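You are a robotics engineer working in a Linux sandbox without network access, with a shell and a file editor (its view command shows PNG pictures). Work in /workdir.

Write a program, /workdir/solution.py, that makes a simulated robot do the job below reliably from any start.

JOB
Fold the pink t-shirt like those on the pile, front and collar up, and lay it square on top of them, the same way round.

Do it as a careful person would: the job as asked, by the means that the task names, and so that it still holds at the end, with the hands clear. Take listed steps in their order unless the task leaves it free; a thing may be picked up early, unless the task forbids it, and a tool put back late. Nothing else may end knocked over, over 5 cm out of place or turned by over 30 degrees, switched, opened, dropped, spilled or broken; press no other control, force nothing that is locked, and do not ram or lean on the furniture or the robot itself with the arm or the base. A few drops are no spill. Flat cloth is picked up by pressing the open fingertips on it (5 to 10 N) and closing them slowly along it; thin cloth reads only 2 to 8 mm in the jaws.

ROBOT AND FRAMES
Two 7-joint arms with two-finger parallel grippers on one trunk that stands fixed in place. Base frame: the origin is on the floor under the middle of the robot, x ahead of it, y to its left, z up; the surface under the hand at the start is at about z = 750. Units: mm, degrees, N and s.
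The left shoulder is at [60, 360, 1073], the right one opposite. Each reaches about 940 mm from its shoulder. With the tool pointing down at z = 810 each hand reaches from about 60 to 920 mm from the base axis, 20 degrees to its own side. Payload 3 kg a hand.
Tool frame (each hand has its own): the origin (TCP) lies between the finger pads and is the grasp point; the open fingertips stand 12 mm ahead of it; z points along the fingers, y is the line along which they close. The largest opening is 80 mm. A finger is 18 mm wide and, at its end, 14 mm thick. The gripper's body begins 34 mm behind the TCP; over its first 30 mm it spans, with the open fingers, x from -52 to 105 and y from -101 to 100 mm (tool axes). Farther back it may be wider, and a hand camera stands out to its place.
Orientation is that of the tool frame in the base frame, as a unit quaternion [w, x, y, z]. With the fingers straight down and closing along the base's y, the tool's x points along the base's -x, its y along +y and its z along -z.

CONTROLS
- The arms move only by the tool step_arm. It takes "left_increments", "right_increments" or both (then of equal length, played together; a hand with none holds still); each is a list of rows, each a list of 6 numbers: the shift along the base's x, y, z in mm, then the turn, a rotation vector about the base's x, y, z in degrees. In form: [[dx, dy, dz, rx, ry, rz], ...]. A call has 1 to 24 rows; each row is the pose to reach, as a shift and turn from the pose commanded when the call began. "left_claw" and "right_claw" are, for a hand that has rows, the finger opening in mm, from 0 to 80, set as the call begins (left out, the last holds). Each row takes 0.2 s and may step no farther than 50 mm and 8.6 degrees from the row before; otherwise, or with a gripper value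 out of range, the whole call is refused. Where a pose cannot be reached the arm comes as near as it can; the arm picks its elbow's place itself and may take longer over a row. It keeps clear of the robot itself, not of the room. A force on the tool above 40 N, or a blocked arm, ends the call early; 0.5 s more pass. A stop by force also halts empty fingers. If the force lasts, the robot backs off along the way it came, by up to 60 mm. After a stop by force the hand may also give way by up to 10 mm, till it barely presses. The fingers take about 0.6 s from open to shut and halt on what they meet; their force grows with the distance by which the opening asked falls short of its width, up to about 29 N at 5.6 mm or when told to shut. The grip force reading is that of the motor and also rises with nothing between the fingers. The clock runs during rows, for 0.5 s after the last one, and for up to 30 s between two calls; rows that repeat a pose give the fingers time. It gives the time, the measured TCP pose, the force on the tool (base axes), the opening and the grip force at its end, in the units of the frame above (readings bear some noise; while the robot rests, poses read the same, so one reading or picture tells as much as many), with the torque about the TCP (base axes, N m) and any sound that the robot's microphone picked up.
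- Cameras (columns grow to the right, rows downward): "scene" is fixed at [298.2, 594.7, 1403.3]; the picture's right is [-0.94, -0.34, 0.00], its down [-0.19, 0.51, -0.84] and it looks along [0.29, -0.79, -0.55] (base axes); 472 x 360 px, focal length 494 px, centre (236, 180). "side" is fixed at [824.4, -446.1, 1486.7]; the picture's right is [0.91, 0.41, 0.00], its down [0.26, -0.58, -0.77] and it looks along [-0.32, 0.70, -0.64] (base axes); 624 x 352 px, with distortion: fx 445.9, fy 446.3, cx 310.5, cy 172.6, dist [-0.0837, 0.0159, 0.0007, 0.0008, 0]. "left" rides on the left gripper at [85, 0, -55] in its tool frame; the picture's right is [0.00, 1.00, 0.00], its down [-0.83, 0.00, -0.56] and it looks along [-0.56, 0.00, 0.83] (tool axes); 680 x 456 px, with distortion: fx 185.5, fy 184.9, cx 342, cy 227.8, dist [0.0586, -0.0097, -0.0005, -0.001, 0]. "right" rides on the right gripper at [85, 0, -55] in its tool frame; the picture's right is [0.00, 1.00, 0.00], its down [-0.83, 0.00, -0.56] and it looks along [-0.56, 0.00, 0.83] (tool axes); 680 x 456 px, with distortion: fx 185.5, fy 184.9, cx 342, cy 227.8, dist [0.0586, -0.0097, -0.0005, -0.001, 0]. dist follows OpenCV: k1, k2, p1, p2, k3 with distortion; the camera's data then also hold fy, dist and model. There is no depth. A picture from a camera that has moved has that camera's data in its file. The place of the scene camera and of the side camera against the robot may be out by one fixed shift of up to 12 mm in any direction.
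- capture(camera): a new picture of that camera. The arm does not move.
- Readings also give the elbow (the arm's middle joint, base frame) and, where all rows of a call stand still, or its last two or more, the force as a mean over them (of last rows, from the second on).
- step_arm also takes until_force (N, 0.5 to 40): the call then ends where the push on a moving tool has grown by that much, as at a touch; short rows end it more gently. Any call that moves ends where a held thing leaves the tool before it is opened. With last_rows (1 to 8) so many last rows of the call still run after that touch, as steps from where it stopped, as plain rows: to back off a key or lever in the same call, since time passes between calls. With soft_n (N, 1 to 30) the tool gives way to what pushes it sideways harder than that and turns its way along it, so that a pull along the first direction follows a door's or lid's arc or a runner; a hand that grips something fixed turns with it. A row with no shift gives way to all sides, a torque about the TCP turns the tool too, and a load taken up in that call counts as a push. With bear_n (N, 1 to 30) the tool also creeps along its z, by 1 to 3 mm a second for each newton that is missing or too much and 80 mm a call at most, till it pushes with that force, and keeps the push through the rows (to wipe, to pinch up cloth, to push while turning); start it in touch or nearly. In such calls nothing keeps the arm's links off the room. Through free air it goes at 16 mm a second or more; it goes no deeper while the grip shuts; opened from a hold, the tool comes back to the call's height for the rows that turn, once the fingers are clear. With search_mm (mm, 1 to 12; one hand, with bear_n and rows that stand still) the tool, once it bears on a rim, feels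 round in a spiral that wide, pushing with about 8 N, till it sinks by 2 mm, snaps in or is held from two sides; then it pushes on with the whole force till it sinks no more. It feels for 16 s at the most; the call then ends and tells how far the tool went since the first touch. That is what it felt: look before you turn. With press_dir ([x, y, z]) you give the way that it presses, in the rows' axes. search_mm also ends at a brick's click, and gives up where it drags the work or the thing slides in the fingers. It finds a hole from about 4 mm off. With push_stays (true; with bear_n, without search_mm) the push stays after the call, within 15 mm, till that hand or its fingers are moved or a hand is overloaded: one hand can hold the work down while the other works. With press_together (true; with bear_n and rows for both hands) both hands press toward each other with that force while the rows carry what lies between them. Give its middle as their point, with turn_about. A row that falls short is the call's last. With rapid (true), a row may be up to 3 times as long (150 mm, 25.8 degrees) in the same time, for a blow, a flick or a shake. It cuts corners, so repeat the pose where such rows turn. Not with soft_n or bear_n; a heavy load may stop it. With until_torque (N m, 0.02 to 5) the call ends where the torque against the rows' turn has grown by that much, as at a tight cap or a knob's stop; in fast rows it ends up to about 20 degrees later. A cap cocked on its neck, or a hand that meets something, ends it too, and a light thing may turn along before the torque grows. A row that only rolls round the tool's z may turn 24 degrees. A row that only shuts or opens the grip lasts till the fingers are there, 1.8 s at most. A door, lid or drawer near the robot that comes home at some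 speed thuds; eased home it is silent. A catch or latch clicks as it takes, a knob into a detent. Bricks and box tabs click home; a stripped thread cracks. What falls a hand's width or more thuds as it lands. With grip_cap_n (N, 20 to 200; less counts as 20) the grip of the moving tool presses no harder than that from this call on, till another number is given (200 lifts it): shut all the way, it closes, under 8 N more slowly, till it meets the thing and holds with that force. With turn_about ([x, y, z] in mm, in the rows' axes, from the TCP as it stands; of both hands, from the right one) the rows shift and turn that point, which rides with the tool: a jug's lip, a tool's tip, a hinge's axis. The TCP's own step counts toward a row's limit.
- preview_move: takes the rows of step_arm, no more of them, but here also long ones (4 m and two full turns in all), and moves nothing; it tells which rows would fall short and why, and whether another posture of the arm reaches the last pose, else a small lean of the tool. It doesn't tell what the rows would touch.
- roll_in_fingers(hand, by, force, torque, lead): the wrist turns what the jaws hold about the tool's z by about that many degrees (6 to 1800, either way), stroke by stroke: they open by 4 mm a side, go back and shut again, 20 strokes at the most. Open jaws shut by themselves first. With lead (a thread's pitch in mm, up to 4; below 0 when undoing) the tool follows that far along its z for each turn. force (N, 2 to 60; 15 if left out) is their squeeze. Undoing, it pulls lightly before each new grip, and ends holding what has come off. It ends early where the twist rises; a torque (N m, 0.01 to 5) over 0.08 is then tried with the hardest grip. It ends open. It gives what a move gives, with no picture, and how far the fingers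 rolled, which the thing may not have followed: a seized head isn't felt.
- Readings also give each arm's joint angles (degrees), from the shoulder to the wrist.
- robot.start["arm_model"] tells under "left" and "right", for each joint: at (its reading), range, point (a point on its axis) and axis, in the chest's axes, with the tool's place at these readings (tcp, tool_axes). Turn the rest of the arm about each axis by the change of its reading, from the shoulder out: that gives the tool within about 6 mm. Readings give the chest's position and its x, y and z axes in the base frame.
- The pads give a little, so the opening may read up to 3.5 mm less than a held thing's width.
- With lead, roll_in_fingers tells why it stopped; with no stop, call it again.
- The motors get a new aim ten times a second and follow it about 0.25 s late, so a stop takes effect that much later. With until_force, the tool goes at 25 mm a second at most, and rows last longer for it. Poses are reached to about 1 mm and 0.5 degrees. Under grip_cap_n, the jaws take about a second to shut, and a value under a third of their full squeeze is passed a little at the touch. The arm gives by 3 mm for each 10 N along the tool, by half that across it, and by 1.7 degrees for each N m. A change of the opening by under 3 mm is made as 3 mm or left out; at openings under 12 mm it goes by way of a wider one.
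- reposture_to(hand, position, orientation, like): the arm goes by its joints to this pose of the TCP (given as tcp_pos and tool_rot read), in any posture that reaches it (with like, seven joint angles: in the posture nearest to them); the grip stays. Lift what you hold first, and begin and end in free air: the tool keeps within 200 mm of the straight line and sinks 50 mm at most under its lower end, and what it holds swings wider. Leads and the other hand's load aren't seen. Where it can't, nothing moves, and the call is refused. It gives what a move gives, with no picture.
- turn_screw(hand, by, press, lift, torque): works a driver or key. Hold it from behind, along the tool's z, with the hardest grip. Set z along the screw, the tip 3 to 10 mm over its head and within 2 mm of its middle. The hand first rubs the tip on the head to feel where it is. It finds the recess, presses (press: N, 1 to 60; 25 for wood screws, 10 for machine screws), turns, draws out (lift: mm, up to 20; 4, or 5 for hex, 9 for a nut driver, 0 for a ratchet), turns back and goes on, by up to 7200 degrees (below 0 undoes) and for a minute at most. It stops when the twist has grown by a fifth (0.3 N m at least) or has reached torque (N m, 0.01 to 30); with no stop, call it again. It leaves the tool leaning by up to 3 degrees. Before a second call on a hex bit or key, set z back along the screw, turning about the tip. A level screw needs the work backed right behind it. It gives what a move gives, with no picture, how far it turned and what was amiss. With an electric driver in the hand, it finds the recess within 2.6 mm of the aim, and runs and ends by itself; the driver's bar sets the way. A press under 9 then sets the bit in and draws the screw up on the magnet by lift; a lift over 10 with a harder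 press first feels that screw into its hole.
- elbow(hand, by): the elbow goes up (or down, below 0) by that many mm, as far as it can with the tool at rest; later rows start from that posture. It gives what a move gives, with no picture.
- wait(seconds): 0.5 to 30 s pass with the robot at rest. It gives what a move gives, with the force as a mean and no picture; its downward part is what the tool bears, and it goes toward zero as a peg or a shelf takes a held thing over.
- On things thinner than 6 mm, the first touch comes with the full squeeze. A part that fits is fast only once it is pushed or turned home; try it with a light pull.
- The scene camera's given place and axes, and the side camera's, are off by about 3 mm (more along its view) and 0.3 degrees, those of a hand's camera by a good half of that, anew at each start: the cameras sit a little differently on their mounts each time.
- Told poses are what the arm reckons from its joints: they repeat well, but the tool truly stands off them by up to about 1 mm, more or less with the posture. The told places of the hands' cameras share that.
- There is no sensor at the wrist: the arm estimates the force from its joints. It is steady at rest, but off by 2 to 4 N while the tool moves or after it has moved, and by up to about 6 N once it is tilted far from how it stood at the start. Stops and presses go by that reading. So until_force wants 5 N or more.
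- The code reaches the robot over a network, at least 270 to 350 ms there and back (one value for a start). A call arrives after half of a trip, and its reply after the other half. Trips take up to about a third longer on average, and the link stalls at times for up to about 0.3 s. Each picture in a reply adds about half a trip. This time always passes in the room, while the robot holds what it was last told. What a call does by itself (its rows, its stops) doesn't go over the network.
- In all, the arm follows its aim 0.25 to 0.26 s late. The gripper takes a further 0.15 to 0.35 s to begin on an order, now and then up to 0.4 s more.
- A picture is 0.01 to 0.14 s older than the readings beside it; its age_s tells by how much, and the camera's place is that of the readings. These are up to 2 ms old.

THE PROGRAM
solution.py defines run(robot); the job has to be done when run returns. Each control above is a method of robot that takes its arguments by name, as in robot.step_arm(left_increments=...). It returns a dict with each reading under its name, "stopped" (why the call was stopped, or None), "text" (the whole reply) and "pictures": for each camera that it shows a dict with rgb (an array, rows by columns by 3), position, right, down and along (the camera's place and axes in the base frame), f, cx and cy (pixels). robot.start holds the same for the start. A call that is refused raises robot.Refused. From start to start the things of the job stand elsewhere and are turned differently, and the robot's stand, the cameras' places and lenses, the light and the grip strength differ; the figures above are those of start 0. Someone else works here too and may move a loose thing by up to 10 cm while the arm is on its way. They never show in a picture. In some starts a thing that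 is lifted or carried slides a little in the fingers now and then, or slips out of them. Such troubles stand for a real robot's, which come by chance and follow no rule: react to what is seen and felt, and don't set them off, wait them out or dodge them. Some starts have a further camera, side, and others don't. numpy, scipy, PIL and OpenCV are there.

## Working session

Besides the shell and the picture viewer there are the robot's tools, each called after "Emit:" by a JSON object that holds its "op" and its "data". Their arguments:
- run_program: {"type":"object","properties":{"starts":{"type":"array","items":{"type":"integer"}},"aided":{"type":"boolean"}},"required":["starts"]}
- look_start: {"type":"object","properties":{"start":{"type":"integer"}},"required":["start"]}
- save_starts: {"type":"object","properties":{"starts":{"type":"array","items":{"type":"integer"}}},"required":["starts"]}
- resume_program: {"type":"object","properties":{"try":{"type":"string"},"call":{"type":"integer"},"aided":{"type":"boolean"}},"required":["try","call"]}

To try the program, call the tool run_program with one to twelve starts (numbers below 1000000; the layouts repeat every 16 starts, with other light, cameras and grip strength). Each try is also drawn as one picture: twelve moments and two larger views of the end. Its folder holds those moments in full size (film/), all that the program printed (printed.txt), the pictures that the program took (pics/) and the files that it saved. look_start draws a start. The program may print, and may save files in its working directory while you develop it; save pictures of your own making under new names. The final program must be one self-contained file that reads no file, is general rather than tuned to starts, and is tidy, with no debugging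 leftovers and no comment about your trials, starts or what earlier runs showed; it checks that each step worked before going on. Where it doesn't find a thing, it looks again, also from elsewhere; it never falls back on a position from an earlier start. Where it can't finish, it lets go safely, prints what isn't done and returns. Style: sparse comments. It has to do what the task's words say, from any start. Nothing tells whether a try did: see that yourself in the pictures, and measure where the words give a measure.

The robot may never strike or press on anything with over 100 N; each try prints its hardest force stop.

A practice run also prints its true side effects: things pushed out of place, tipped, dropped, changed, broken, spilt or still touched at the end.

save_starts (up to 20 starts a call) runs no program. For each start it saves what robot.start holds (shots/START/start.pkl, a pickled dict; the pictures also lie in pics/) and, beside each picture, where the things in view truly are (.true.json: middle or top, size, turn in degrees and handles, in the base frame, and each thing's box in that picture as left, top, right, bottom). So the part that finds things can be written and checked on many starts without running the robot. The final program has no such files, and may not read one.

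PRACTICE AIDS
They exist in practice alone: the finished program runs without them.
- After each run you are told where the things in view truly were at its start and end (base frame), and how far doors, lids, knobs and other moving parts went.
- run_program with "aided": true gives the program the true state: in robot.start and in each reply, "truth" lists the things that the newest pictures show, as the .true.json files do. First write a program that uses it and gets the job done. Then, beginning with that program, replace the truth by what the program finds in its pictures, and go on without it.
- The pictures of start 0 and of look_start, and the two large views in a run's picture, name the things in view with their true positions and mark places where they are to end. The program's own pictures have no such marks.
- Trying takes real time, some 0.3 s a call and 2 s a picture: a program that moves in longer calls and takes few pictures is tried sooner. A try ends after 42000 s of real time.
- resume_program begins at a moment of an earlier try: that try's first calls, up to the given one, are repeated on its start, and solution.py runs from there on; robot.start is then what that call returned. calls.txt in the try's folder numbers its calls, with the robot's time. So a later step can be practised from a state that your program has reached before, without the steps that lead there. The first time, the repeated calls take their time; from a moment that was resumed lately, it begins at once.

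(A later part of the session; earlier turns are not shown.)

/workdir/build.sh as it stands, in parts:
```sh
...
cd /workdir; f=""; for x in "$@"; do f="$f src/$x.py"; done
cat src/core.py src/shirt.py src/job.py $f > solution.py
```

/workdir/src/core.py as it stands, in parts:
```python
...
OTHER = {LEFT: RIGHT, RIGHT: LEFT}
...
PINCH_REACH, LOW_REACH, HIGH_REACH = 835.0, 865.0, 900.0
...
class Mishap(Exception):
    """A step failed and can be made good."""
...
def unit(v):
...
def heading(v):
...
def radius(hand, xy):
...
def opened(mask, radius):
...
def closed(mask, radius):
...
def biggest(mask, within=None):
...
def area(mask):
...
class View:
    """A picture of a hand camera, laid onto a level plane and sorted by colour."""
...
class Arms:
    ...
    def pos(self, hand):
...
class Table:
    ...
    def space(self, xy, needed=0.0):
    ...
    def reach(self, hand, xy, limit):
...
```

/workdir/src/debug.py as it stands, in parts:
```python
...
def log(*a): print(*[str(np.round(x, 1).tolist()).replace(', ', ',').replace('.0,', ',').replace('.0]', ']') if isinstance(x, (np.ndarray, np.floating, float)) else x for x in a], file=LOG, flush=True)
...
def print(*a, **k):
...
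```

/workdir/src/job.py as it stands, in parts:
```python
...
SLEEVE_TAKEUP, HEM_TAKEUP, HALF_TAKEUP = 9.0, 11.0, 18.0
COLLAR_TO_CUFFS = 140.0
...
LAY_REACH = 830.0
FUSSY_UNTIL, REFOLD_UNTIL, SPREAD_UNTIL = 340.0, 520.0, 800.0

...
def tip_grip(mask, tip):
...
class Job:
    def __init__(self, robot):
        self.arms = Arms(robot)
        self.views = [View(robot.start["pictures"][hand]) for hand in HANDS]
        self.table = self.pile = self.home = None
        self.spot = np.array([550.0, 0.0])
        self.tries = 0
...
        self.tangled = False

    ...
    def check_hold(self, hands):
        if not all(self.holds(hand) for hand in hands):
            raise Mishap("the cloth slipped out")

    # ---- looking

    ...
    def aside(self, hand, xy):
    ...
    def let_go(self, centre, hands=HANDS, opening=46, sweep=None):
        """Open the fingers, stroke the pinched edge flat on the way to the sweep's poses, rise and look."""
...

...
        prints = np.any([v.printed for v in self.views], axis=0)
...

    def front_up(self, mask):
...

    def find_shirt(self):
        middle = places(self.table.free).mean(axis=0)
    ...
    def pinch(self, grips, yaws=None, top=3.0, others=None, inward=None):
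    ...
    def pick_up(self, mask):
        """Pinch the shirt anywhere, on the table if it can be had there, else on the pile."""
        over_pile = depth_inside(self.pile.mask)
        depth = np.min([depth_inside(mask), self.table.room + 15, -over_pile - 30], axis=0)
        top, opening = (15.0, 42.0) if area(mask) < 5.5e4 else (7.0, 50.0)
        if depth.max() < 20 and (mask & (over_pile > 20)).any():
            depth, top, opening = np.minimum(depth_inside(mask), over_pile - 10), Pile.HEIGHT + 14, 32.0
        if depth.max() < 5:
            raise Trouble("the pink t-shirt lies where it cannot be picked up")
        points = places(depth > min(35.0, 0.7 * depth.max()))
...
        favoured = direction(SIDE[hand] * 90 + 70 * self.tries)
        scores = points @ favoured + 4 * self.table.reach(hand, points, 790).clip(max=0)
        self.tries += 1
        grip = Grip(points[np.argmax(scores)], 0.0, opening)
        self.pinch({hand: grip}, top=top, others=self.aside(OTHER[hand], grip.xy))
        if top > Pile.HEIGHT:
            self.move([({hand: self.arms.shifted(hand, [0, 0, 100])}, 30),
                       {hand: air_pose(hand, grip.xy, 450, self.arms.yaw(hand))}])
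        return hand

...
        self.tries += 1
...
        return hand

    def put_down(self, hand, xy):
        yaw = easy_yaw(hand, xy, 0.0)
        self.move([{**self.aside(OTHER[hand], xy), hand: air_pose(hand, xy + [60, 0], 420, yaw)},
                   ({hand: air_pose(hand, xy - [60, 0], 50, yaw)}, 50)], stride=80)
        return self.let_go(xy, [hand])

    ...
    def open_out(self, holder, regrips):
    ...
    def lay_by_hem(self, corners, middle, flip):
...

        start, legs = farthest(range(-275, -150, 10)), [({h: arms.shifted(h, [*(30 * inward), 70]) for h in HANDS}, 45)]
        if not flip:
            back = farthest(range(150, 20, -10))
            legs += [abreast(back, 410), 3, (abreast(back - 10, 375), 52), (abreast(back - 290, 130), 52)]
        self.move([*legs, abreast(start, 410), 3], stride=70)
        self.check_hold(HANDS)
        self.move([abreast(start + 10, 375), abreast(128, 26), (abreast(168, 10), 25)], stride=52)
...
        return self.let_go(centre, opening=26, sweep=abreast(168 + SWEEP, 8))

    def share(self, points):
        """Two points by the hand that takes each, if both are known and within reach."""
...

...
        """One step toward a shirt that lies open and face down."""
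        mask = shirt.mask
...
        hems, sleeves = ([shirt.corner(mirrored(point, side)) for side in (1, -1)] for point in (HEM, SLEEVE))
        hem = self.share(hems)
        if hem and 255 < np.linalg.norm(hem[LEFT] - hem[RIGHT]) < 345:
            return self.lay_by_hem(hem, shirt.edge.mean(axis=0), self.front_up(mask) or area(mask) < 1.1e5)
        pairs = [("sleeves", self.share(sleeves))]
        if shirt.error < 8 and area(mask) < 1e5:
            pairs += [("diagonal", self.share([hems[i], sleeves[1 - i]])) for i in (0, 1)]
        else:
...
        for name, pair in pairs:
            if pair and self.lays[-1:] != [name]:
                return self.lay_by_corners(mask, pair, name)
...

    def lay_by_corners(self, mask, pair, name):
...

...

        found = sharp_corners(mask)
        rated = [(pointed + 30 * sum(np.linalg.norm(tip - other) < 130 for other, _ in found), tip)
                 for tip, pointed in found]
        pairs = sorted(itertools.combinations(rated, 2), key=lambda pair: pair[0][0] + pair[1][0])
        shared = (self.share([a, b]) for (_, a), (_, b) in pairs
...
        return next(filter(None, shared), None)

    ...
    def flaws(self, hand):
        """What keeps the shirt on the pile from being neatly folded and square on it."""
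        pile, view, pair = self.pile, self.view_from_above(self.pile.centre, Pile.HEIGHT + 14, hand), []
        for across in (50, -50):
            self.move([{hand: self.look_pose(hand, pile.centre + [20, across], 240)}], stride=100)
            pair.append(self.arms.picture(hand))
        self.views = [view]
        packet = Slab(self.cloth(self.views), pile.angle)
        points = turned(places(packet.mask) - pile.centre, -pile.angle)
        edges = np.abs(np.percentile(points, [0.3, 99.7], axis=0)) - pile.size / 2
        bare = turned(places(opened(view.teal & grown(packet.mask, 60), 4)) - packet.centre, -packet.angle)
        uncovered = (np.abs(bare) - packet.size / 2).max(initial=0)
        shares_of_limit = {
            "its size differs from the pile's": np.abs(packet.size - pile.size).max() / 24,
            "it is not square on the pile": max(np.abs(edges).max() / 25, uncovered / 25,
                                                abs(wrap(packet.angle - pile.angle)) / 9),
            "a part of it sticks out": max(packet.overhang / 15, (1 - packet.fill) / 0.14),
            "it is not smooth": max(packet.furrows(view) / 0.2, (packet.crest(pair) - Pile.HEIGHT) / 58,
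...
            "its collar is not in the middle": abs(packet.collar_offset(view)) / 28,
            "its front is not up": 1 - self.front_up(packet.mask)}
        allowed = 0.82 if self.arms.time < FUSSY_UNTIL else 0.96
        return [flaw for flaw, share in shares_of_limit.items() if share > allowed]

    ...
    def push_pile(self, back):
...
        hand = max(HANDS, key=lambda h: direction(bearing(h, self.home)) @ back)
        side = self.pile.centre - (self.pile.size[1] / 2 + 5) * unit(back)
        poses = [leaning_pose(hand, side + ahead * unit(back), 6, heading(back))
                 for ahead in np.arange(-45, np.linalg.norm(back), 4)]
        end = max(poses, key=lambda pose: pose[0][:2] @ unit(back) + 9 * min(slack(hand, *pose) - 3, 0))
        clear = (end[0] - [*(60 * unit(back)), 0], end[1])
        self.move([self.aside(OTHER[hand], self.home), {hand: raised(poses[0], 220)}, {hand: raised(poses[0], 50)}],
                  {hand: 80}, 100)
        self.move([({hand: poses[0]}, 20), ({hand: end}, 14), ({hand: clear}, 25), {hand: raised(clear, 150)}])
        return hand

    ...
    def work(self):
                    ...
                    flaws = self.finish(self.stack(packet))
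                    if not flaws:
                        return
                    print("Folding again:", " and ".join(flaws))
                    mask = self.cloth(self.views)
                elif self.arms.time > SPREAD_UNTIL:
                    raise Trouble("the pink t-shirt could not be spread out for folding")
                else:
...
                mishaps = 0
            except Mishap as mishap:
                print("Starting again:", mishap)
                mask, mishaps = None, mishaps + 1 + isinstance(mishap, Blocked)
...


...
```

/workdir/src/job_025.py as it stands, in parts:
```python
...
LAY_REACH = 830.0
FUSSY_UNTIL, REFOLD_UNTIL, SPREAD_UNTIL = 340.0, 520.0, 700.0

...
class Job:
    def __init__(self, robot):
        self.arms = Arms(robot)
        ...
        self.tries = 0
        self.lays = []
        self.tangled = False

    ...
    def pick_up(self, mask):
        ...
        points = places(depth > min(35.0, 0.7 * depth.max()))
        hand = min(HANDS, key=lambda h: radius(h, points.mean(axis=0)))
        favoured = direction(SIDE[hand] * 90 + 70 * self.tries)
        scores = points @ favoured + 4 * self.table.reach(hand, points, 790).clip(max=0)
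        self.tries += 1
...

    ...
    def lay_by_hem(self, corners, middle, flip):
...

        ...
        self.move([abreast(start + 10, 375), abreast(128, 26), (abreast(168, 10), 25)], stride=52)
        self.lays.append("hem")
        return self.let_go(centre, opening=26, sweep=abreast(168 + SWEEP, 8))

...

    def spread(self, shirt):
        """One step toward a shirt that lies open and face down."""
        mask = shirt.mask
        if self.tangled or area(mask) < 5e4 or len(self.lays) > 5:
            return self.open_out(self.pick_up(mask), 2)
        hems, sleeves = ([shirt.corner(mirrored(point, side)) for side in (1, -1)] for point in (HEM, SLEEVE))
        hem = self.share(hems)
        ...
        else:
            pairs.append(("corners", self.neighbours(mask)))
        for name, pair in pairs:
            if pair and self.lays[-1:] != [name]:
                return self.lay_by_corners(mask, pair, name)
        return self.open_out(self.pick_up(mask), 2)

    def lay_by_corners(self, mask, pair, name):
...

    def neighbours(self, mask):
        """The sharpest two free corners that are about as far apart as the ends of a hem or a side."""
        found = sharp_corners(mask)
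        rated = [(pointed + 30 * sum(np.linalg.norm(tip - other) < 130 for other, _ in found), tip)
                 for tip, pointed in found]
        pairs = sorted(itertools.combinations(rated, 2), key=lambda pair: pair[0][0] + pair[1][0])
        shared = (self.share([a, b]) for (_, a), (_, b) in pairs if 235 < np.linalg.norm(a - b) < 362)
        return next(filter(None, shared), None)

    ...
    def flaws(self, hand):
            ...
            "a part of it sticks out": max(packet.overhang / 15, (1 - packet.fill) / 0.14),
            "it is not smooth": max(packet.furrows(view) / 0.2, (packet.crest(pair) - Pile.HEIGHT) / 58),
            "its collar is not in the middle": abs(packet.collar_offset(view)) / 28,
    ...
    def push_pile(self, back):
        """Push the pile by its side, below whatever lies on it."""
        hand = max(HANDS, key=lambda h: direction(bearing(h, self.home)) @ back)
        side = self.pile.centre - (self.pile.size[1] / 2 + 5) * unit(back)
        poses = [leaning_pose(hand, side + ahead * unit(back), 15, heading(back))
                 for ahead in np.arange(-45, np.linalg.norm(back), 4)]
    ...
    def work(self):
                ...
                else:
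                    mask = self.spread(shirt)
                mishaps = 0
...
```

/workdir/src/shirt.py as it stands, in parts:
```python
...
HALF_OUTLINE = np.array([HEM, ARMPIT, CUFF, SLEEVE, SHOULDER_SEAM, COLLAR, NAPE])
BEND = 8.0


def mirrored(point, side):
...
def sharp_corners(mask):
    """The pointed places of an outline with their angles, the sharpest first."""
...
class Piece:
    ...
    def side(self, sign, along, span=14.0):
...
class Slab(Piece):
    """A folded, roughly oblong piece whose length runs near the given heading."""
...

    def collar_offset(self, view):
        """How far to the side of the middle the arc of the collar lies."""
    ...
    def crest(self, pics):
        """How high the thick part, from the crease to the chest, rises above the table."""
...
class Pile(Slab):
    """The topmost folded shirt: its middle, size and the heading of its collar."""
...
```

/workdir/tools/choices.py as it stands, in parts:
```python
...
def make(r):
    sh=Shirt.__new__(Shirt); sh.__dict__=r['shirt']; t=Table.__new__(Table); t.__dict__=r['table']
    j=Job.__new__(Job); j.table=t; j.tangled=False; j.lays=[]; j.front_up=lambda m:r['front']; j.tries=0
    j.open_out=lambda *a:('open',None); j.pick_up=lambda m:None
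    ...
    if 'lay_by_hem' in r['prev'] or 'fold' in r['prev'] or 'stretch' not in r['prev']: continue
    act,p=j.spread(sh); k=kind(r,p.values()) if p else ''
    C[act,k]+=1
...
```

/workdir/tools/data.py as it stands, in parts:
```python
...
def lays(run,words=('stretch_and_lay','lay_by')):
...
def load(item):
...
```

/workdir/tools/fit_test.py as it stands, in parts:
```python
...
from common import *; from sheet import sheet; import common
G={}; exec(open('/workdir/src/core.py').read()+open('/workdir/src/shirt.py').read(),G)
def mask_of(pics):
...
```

```bash
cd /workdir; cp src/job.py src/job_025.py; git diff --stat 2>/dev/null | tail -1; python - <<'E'
s=open('src/job.py').read()
def rep(old,new):
    global s
    assert s.count(old)==1,(s.count(old),old); s=s.replace(old,new)
rep("side + ahead * unit(back), 15, heading(back))","side + ahead * unit(back), 6, heading(back))")
rep('"""Push the pile by its side, below whatever lies on it."""','"""Push the pile by the side of its lowest shirt."""')
rep("COLLAR_TO_CUFFS = 140.0\n","COLLAR_TO_CUFFS = 140.0\nPRINT_AREA = 4300.0\n")
rep("340.0, 520.0, 700.0","340.0, 520.0, 800.0")
rep("        self.lays = []\n        self.tangled","        self.lays, self.tips = [], []\n        self.tangled")
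rep('''    def front_up(self, mask):
        prints = np.any([v.printed for v in self.views], axis=0)
        return area(opened(closed(prints & mask, 6), 6)) > 1300
''','''    def print_shown(self, mask):
        """The share of the print on the chest that can be seen."""
        prints = np.any([v.printed for v in self.views], axis=0)
        return area(opened(closed(prints & mask, 6), 6)) / PRINT_AREA

    def front_up(self, mask):
        return self.print_shown(mask) > 0.3
''')
rep('''        hand = min(HANDS, key=lambda h: radius(h, points.mean(axis=0)))
        favoured''','''        nearest = sorted(HANDS, key=lambda h: radius(h, points.mean(axis=0)))
        able = [h for h in nearest if self.table.reach(h, points, 790).max() > 0] or nearest[:1]
        hand = able[self.tries % len(able)]
        favoured''')
rep('''    def put_down(self, hand, xy):''','''    def pick_up_corner(self, mask):
        """Pinch a shirt that lies flat at a corner, where its front and back come up together."""
        options = [(hand, tip) for tip, _ in sharp_corners(mask)[:3] for hand in HANDS
                   if self.table.space(tip) > 0 and self.table.reach(hand, tip, PINCH_REACH) > 0]
        if self.tangled or area(mask) < 4.2e4 or not options:
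            return self.pick_up(mask)
        hand, tip = options[self.tries % len(options)]
        self.tries += 1
        self.pinch({hand: tip_grip(mask, tip)}, others=self.aside(OTHER[hand], tip))
        return hand

    def put_down(self, hand, xy):''')
rep('''            raise Mishap("the cloth slipped out")
        return self.let_go(spot''','''            raise Mishap("the cloth slipped out")
        self.tips = [arms.pos(h)[:2] for h in HANDS]
        return self.let_go(spot''')
rep('''        self.lays.append("hem")
''','''        self.lays, self.tips = self.lays + ["hem"], []
''')
rep('''    def spread(self, shirt):
        """One step toward a shirt that lies open and face down."""
        mask = shirt.mask
        if self.tangled or area(mask) < 5e4 or len(self.lays) > 5:
            return self.open_out(self.pick_up(mask), 2)
''','''    def spread(self, shirt, stuck):
        """One step toward a shirt that lies open and face down."""
        mask = shirt.mask
        if stuck or self.tangled or area(mask) < 5e4 or len(self.lays) > 5:
            return self.open_out(self.pick_up_corner(mask), 2)
''')
rep('''            pairs.append(("corners", self.neighbours(mask)))
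        for name, pair in pairs:
            if pair and self.lays[-1:] != [name]:
                return self.lay_by_corners(mask, pair, name)
        return self.open_out(self.pick_up(mask), 2)
''','''            pairs.append(("corners", self.corner_pair(mask, *SIDE_SPAN)))
        pairs.append(("sleeves", self.corner_pair(mask, *SLEEVE_SPAN)))
        for name, pair in pairs:
            if pair and self.lays[-1:] != [name]:
                return self.lay_by_corners(mask, pair, name)
        return self.open_out(self.pick_up_corner(mask), 2)
''')
rep('''    def neighbours(self, mask):
        """The sharpest two free corners that are about as far apart as the ends of a hem or a side."""
        found = sharp_corners(mask)
''','''    def corner_pair(self, mask, shortest, longest):
        """The sharpest two free corners that lie this far apart, other than the two just let go."""
        def just_held(tip):
            return any(np.linalg.norm(tip - held) < 110 for held in self.tips)

        found = sharp_corners(mask)
''')
rep('''        shared = (self.share([a, b]) for (_, a), (_, b) in pairs if 235 < np.linalg.norm(a - b) < 362)
''','''        shared = (self.share([a, b]) for (_, a), (_, b) in pairs
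                  if shortest < np.linalg.norm(a - b) < longest and not (just_held(a) and just_held(b)))
''')
rep("PRINT_AREA = 4300.0\n","SIDE_SPAN, SLEEVE_SPAN = (235.0, 362.0), (372.0, 478.0)\nPRINT_AREA = 4300.0\n")
rep("mask = self.spread(shirt)","mask = self.spread(shirt, mishaps > 1)")
rep('''(packet.crest(pair) - Pile.HEIGHT) / 58),''','''(packet.crest(pair) - Pile.HEIGHT) / 58,
                                    (1 - self.print_shown(packet.mask)) / 0.22),''')
open('src/job.py','w').write(s)
E
cat > tools/pa.py <<'E'
import sys,pickle
exec(''.join(open('/workdir/src/%s.py'%n).read() for n in('core','shirt','job')))
for o in pickle.load(open('/workdir/v/finals.pkl','rb')):
    j=Job.__new__(Job); v=View(o['pic'],54); j.views=[v]; m=biggest(closed(opened(v.pink&~v.wood,3),4),o['pile']['mask'])
    print(o['name'][1:7],int(j.print_shown(m)*PRINT_AREA),end='; ')
E
python tools/pa.py
```

```text
20/144 2856; 20/145 1556; 20/146 2972; 20/149 816; 20/150 3592; 20/151 3264; 20/152 2984; 20/156 3644; 20/157 3636; 20/159 2456; 21/160 3172; 21/161 3776; 21/162 3396; 21/165 1292; 21/166 3224; 21/168 3432; 21/169 4292; 21/173 3052; 21/175 3976; 23/176 3184; 23/178 3772; 23/179 4164; 23/181 2904; 23/183 4260; 23/186 3304; 23/187 3936; 23/189 4316; 23/190 3108; 23/191 3036; 25/192 3980; 25/193 4496; 25/194 2992; 25/195 2608; 25/196 3132; 25/197 3944; 25/198 3412; 25/199 3476; 25/200 4400; 25/201 2980; 25/202 3196; 25/203 2940; 
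```

```bash
cd /workdir; python - <<'E'
s=open('src/job.py').read()
def rep(old,new):
    global s
    assert s.count(old)==1,(s.count(old),old); s=s.replace(old,new)
rep('''    def print_shown(self, mask):
        """The share of the print on the chest that can be seen."""
        prints = np.any([v.printed for v in self.views], axis=0)
        return area(opened(closed(prints & mask, 6), 6)) / PRINT_AREA

    def front_up(self, mask):
        return self.print_shown(mask) > 0.3
''','''    def front_up(self, mask):
        prints = np.any([v.printed for v in self.views], axis=0)
        return area(opened(closed(prints & mask, 6), 6)) > 1300
''')
rep("PRINT_AREA = 4300.0\n","")
rep("(1 - self.print_shown(packet.mask)) / 0.22),","packet.print_hidden(view) / 0.2),")
open('src/job.py','w').write(s)
s=open('src/shirt.py').read()
rep("BEND = 8.0\n","BEND = 8.0\nPRINT_AREA = 4500.0\n")
rep('''    def collar_offset(self, view):''','''    def print_hidden(self, view):
        """The share of the print on the chest that is lost in pleats."""
        shown = ndimage.binary_fill_holes(biggest(closed(view.printed & self.mask, 10)))
        return 1 - area(shown) / PRINT_AREA

    def collar_offset(self, view):''')
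open('src/shirt.py','w').write(s)
E
cat > tools/pa.py <<'E'
import sys,pickle
exec(''.join(open('/workdir/src/%s.py'%n).read() for n in('core','shirt','job')))
for o in pickle.load(open('/workdir/v/finals.pkl','rb')):
    v=View(o['pic'],54); m=biggest(closed(opened(v.pink&~v.wood,3),4),o['pile']['mask']); p=Slab(m,o['pile']['angle'])
    print(o['name'][1:7],'%.2f'%(p.print_hidden(v)/0.2),end='; ')
E
python tools/pa.py; echo; diff src/job_025.py src/job.py | grep -c '^[<>]'
sed -i 's/j.tangled=False; j.lays=\[\];/j.tangled=False; j.lays=[]; j.tips=r.get("tips",[]); j.pick_up_corner=lambda m:None;/; s/j.spread(sh)/j.spread(sh,False)/' tools/choices.py
python - <<'E'
# add released tips to the cached states
import pickle,re,numpy as np
R=pickle.load(open('/workdir/v/decide.pkl','rb'))
for r in R:
    L=[l for l in open(r['run']+'/log.txt') if re.match(r'#(\d+) stretch_and_lay',l) and int(l.split()[0][1:])<r['n']]
    r['tips']=[np.array(eval(x)[:2],float) for x in re.findall(r'[lr] (\[[-\d,]+\])',L[-1])] if L and 'stretch' in r['prev'] else []
pickle.dump(R,open('/workdir/v/decide.pkl','wb'))
E
python tools/choices.py | cut -c1-60 | grep -E "open|^\[" ; python tools/choices.py | tail -1
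```

```text
20/144 1.79; 20/145 2.35; 20/146 0.88; 20/149 4.04; 20/150 0.32; 20/151 0.40; 20/152 0.49; 20/156 0.44; 20/157 0.42; 20/159 1.40; 21/160 0.80; 21/161 0.58; 21/162 0.07; 21/165 2.82; 21/166 0.05; 21/168 0.76; 21/169 0.01; 21/173 1.13; 21/175 0.24; 23/176 0.37; 23/178 -0.32; 23/179 -0.09; 23/181 0.03; 23/183 -0.44; 23/186 0.21; 23/187 -0.03; 23/189 0.13; 23/190 0.73; 23/191 0.41; 25/192 -0.11; 25/193 -0.16; 25/194 -0.07; 25/195 0.76; 25/196 0.30; 25/197 0.07; 25/198 0.07; 25/199 0.56; 25/200 -0.27; 25/201 0.00; 25/202 -0.04; 25/203 0.04; 
53
020/145:31 open  err 46.2 area 49 H51 ?80 ?98 ?106 | ?H:474 
020/148:69 open  err 4.4 area 93 H49 S73 s100 H117 | diag:31
020/149:31 open  err 51.5 area 43 s64 S100 s111 | SLV:419
020/153:53 open  err 43.6 area 48 s50 s74 S86 h92 ?112 ?113 
021/164:47 open  err 47.4 area 55 H59 S63 s83 | side:478 SLV
023/180:23 open  err 7.6 area 76 H50 ?92 S107 ?109 | ??:458 
023/180:79 open  err 4.7 area 82 S49 H58 s97 | diag:296
023/184:48 open  err 42.8 area 49 H84 s86 S101 | diag:380 si
[(('corners', '?H'), 1), (('corners', '?S'), 1), (('corners'
[(('corners', '?H'), 1), (('corners', '?S'), 1), (('corners', 'HEM'), 3), (('corners', 'SLV'), 1), (('corners', 'diag'), 7), (('corners', 'side'), 1), (('diagonal', 'side'), 10), (('hem', 'HEM'), 36), (('open', ''), 8), (('sleeves', '?H'), 3), (('sleeves', 'SLV'), 37)]
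```

```bash
cd /workdir; ls; ls src tools; cat build.sh; wc -l src/*.py solution.py; ls runs | tail -30
```

```text
build.sh
pics
runs
shots
solution.py
src
start0
tools
v
src:
base0.py
core.py
core_017.py
core_021.py
core_023.py
core_v1.py
debug.py
e1.py
e2.py
e3.py
ghost.py
inject.py
job.py
job_013.py
job_015.py
job_016.py
job_017.py
job_020.py
job_021.py
job_023.py
job_025.py
last_e2_solution.py
probe.py
probe2.py
real1.py
shear.py
shirt.py
shirt_013.py
shirt_015.py
shirt_016.py
shirt_017.py
shirt_020.py
shirt_021.py
shirt_023.py
solution_025.py
var1.py

tools:
after.py
caps.py
choices.py
clear.py
common.py
crest.py
crest2.py
data.py
decide.py
dry.py
ends.py
finals.py
fit_test.py
hemf.py
margins.py
mc.py
meet.py
model.py
pa.py
packets.py
piletrack.py
profile.py
raw.py
reflaw.py
replay.py
rows.py
seq.py
shares.py
sheet.py
slips.py
stacks.py
stackstat.py
stereo.py
story.py
strip.py
top.py
topz.py
trail.py
tri.py
walls.py
why.py
#!/bin/sh
# build.sh [extra files]
cd /workdir; f=""; for x in "$@"; do f="$f src/$x.py"; done
cat src/core.py src/shirt.py src/job.py $f > solution.py
    55 src/base0.py
   481 src/core.py
   398 src/core_017.py
   426 src/core_021.py
   458 src/core_023.py
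   338 src/core_v1.py
    75 src/debug.py
    54 src/e1.py
   106 src/e2.py
    42 src/e3.py
    77 src/ghost.py
    16 src/inject.py
   676 src/job.py
   426 src/job_013.py
   483 src/job_015.py
   494 src/job_016.py
   542 src/job_017.py
   626 src/job_020.py
   637 src/job_021.py
   633 src/job_023.py
   655 src/job_025.py
   470 src/last_e2_solution.py
    23 src/probe.py
    31 src/probe2.py
    16 src/real1.py
    28 src/shear.py
   268 src/shirt.py
   152 src/shirt_013.py
   208 src/shirt_015.py
   222 src/shirt_016.py
   241 src/shirt_017.py
   249 src/shirt_020.py
   250 src/shirt_021.py
   260 src/shirt_023.py
  1398 src/solution_025.py
     2 src/var1.py
  1501 solution.py
 13017 total
025_start195
025_start196
025_start197
025_start198
025_start199
025_start200
025_start201
025_start202
025_start203
026_start104
026_start120
026_start136
026_start152
026_start168
026_start184
026_start24
026_start40
026_start56
026_start72
026_start8
026_start88
027_start20
027_start24
027_start36
027_start4
027_start40
027_start56
027_start72
027_start8
027_start88
```

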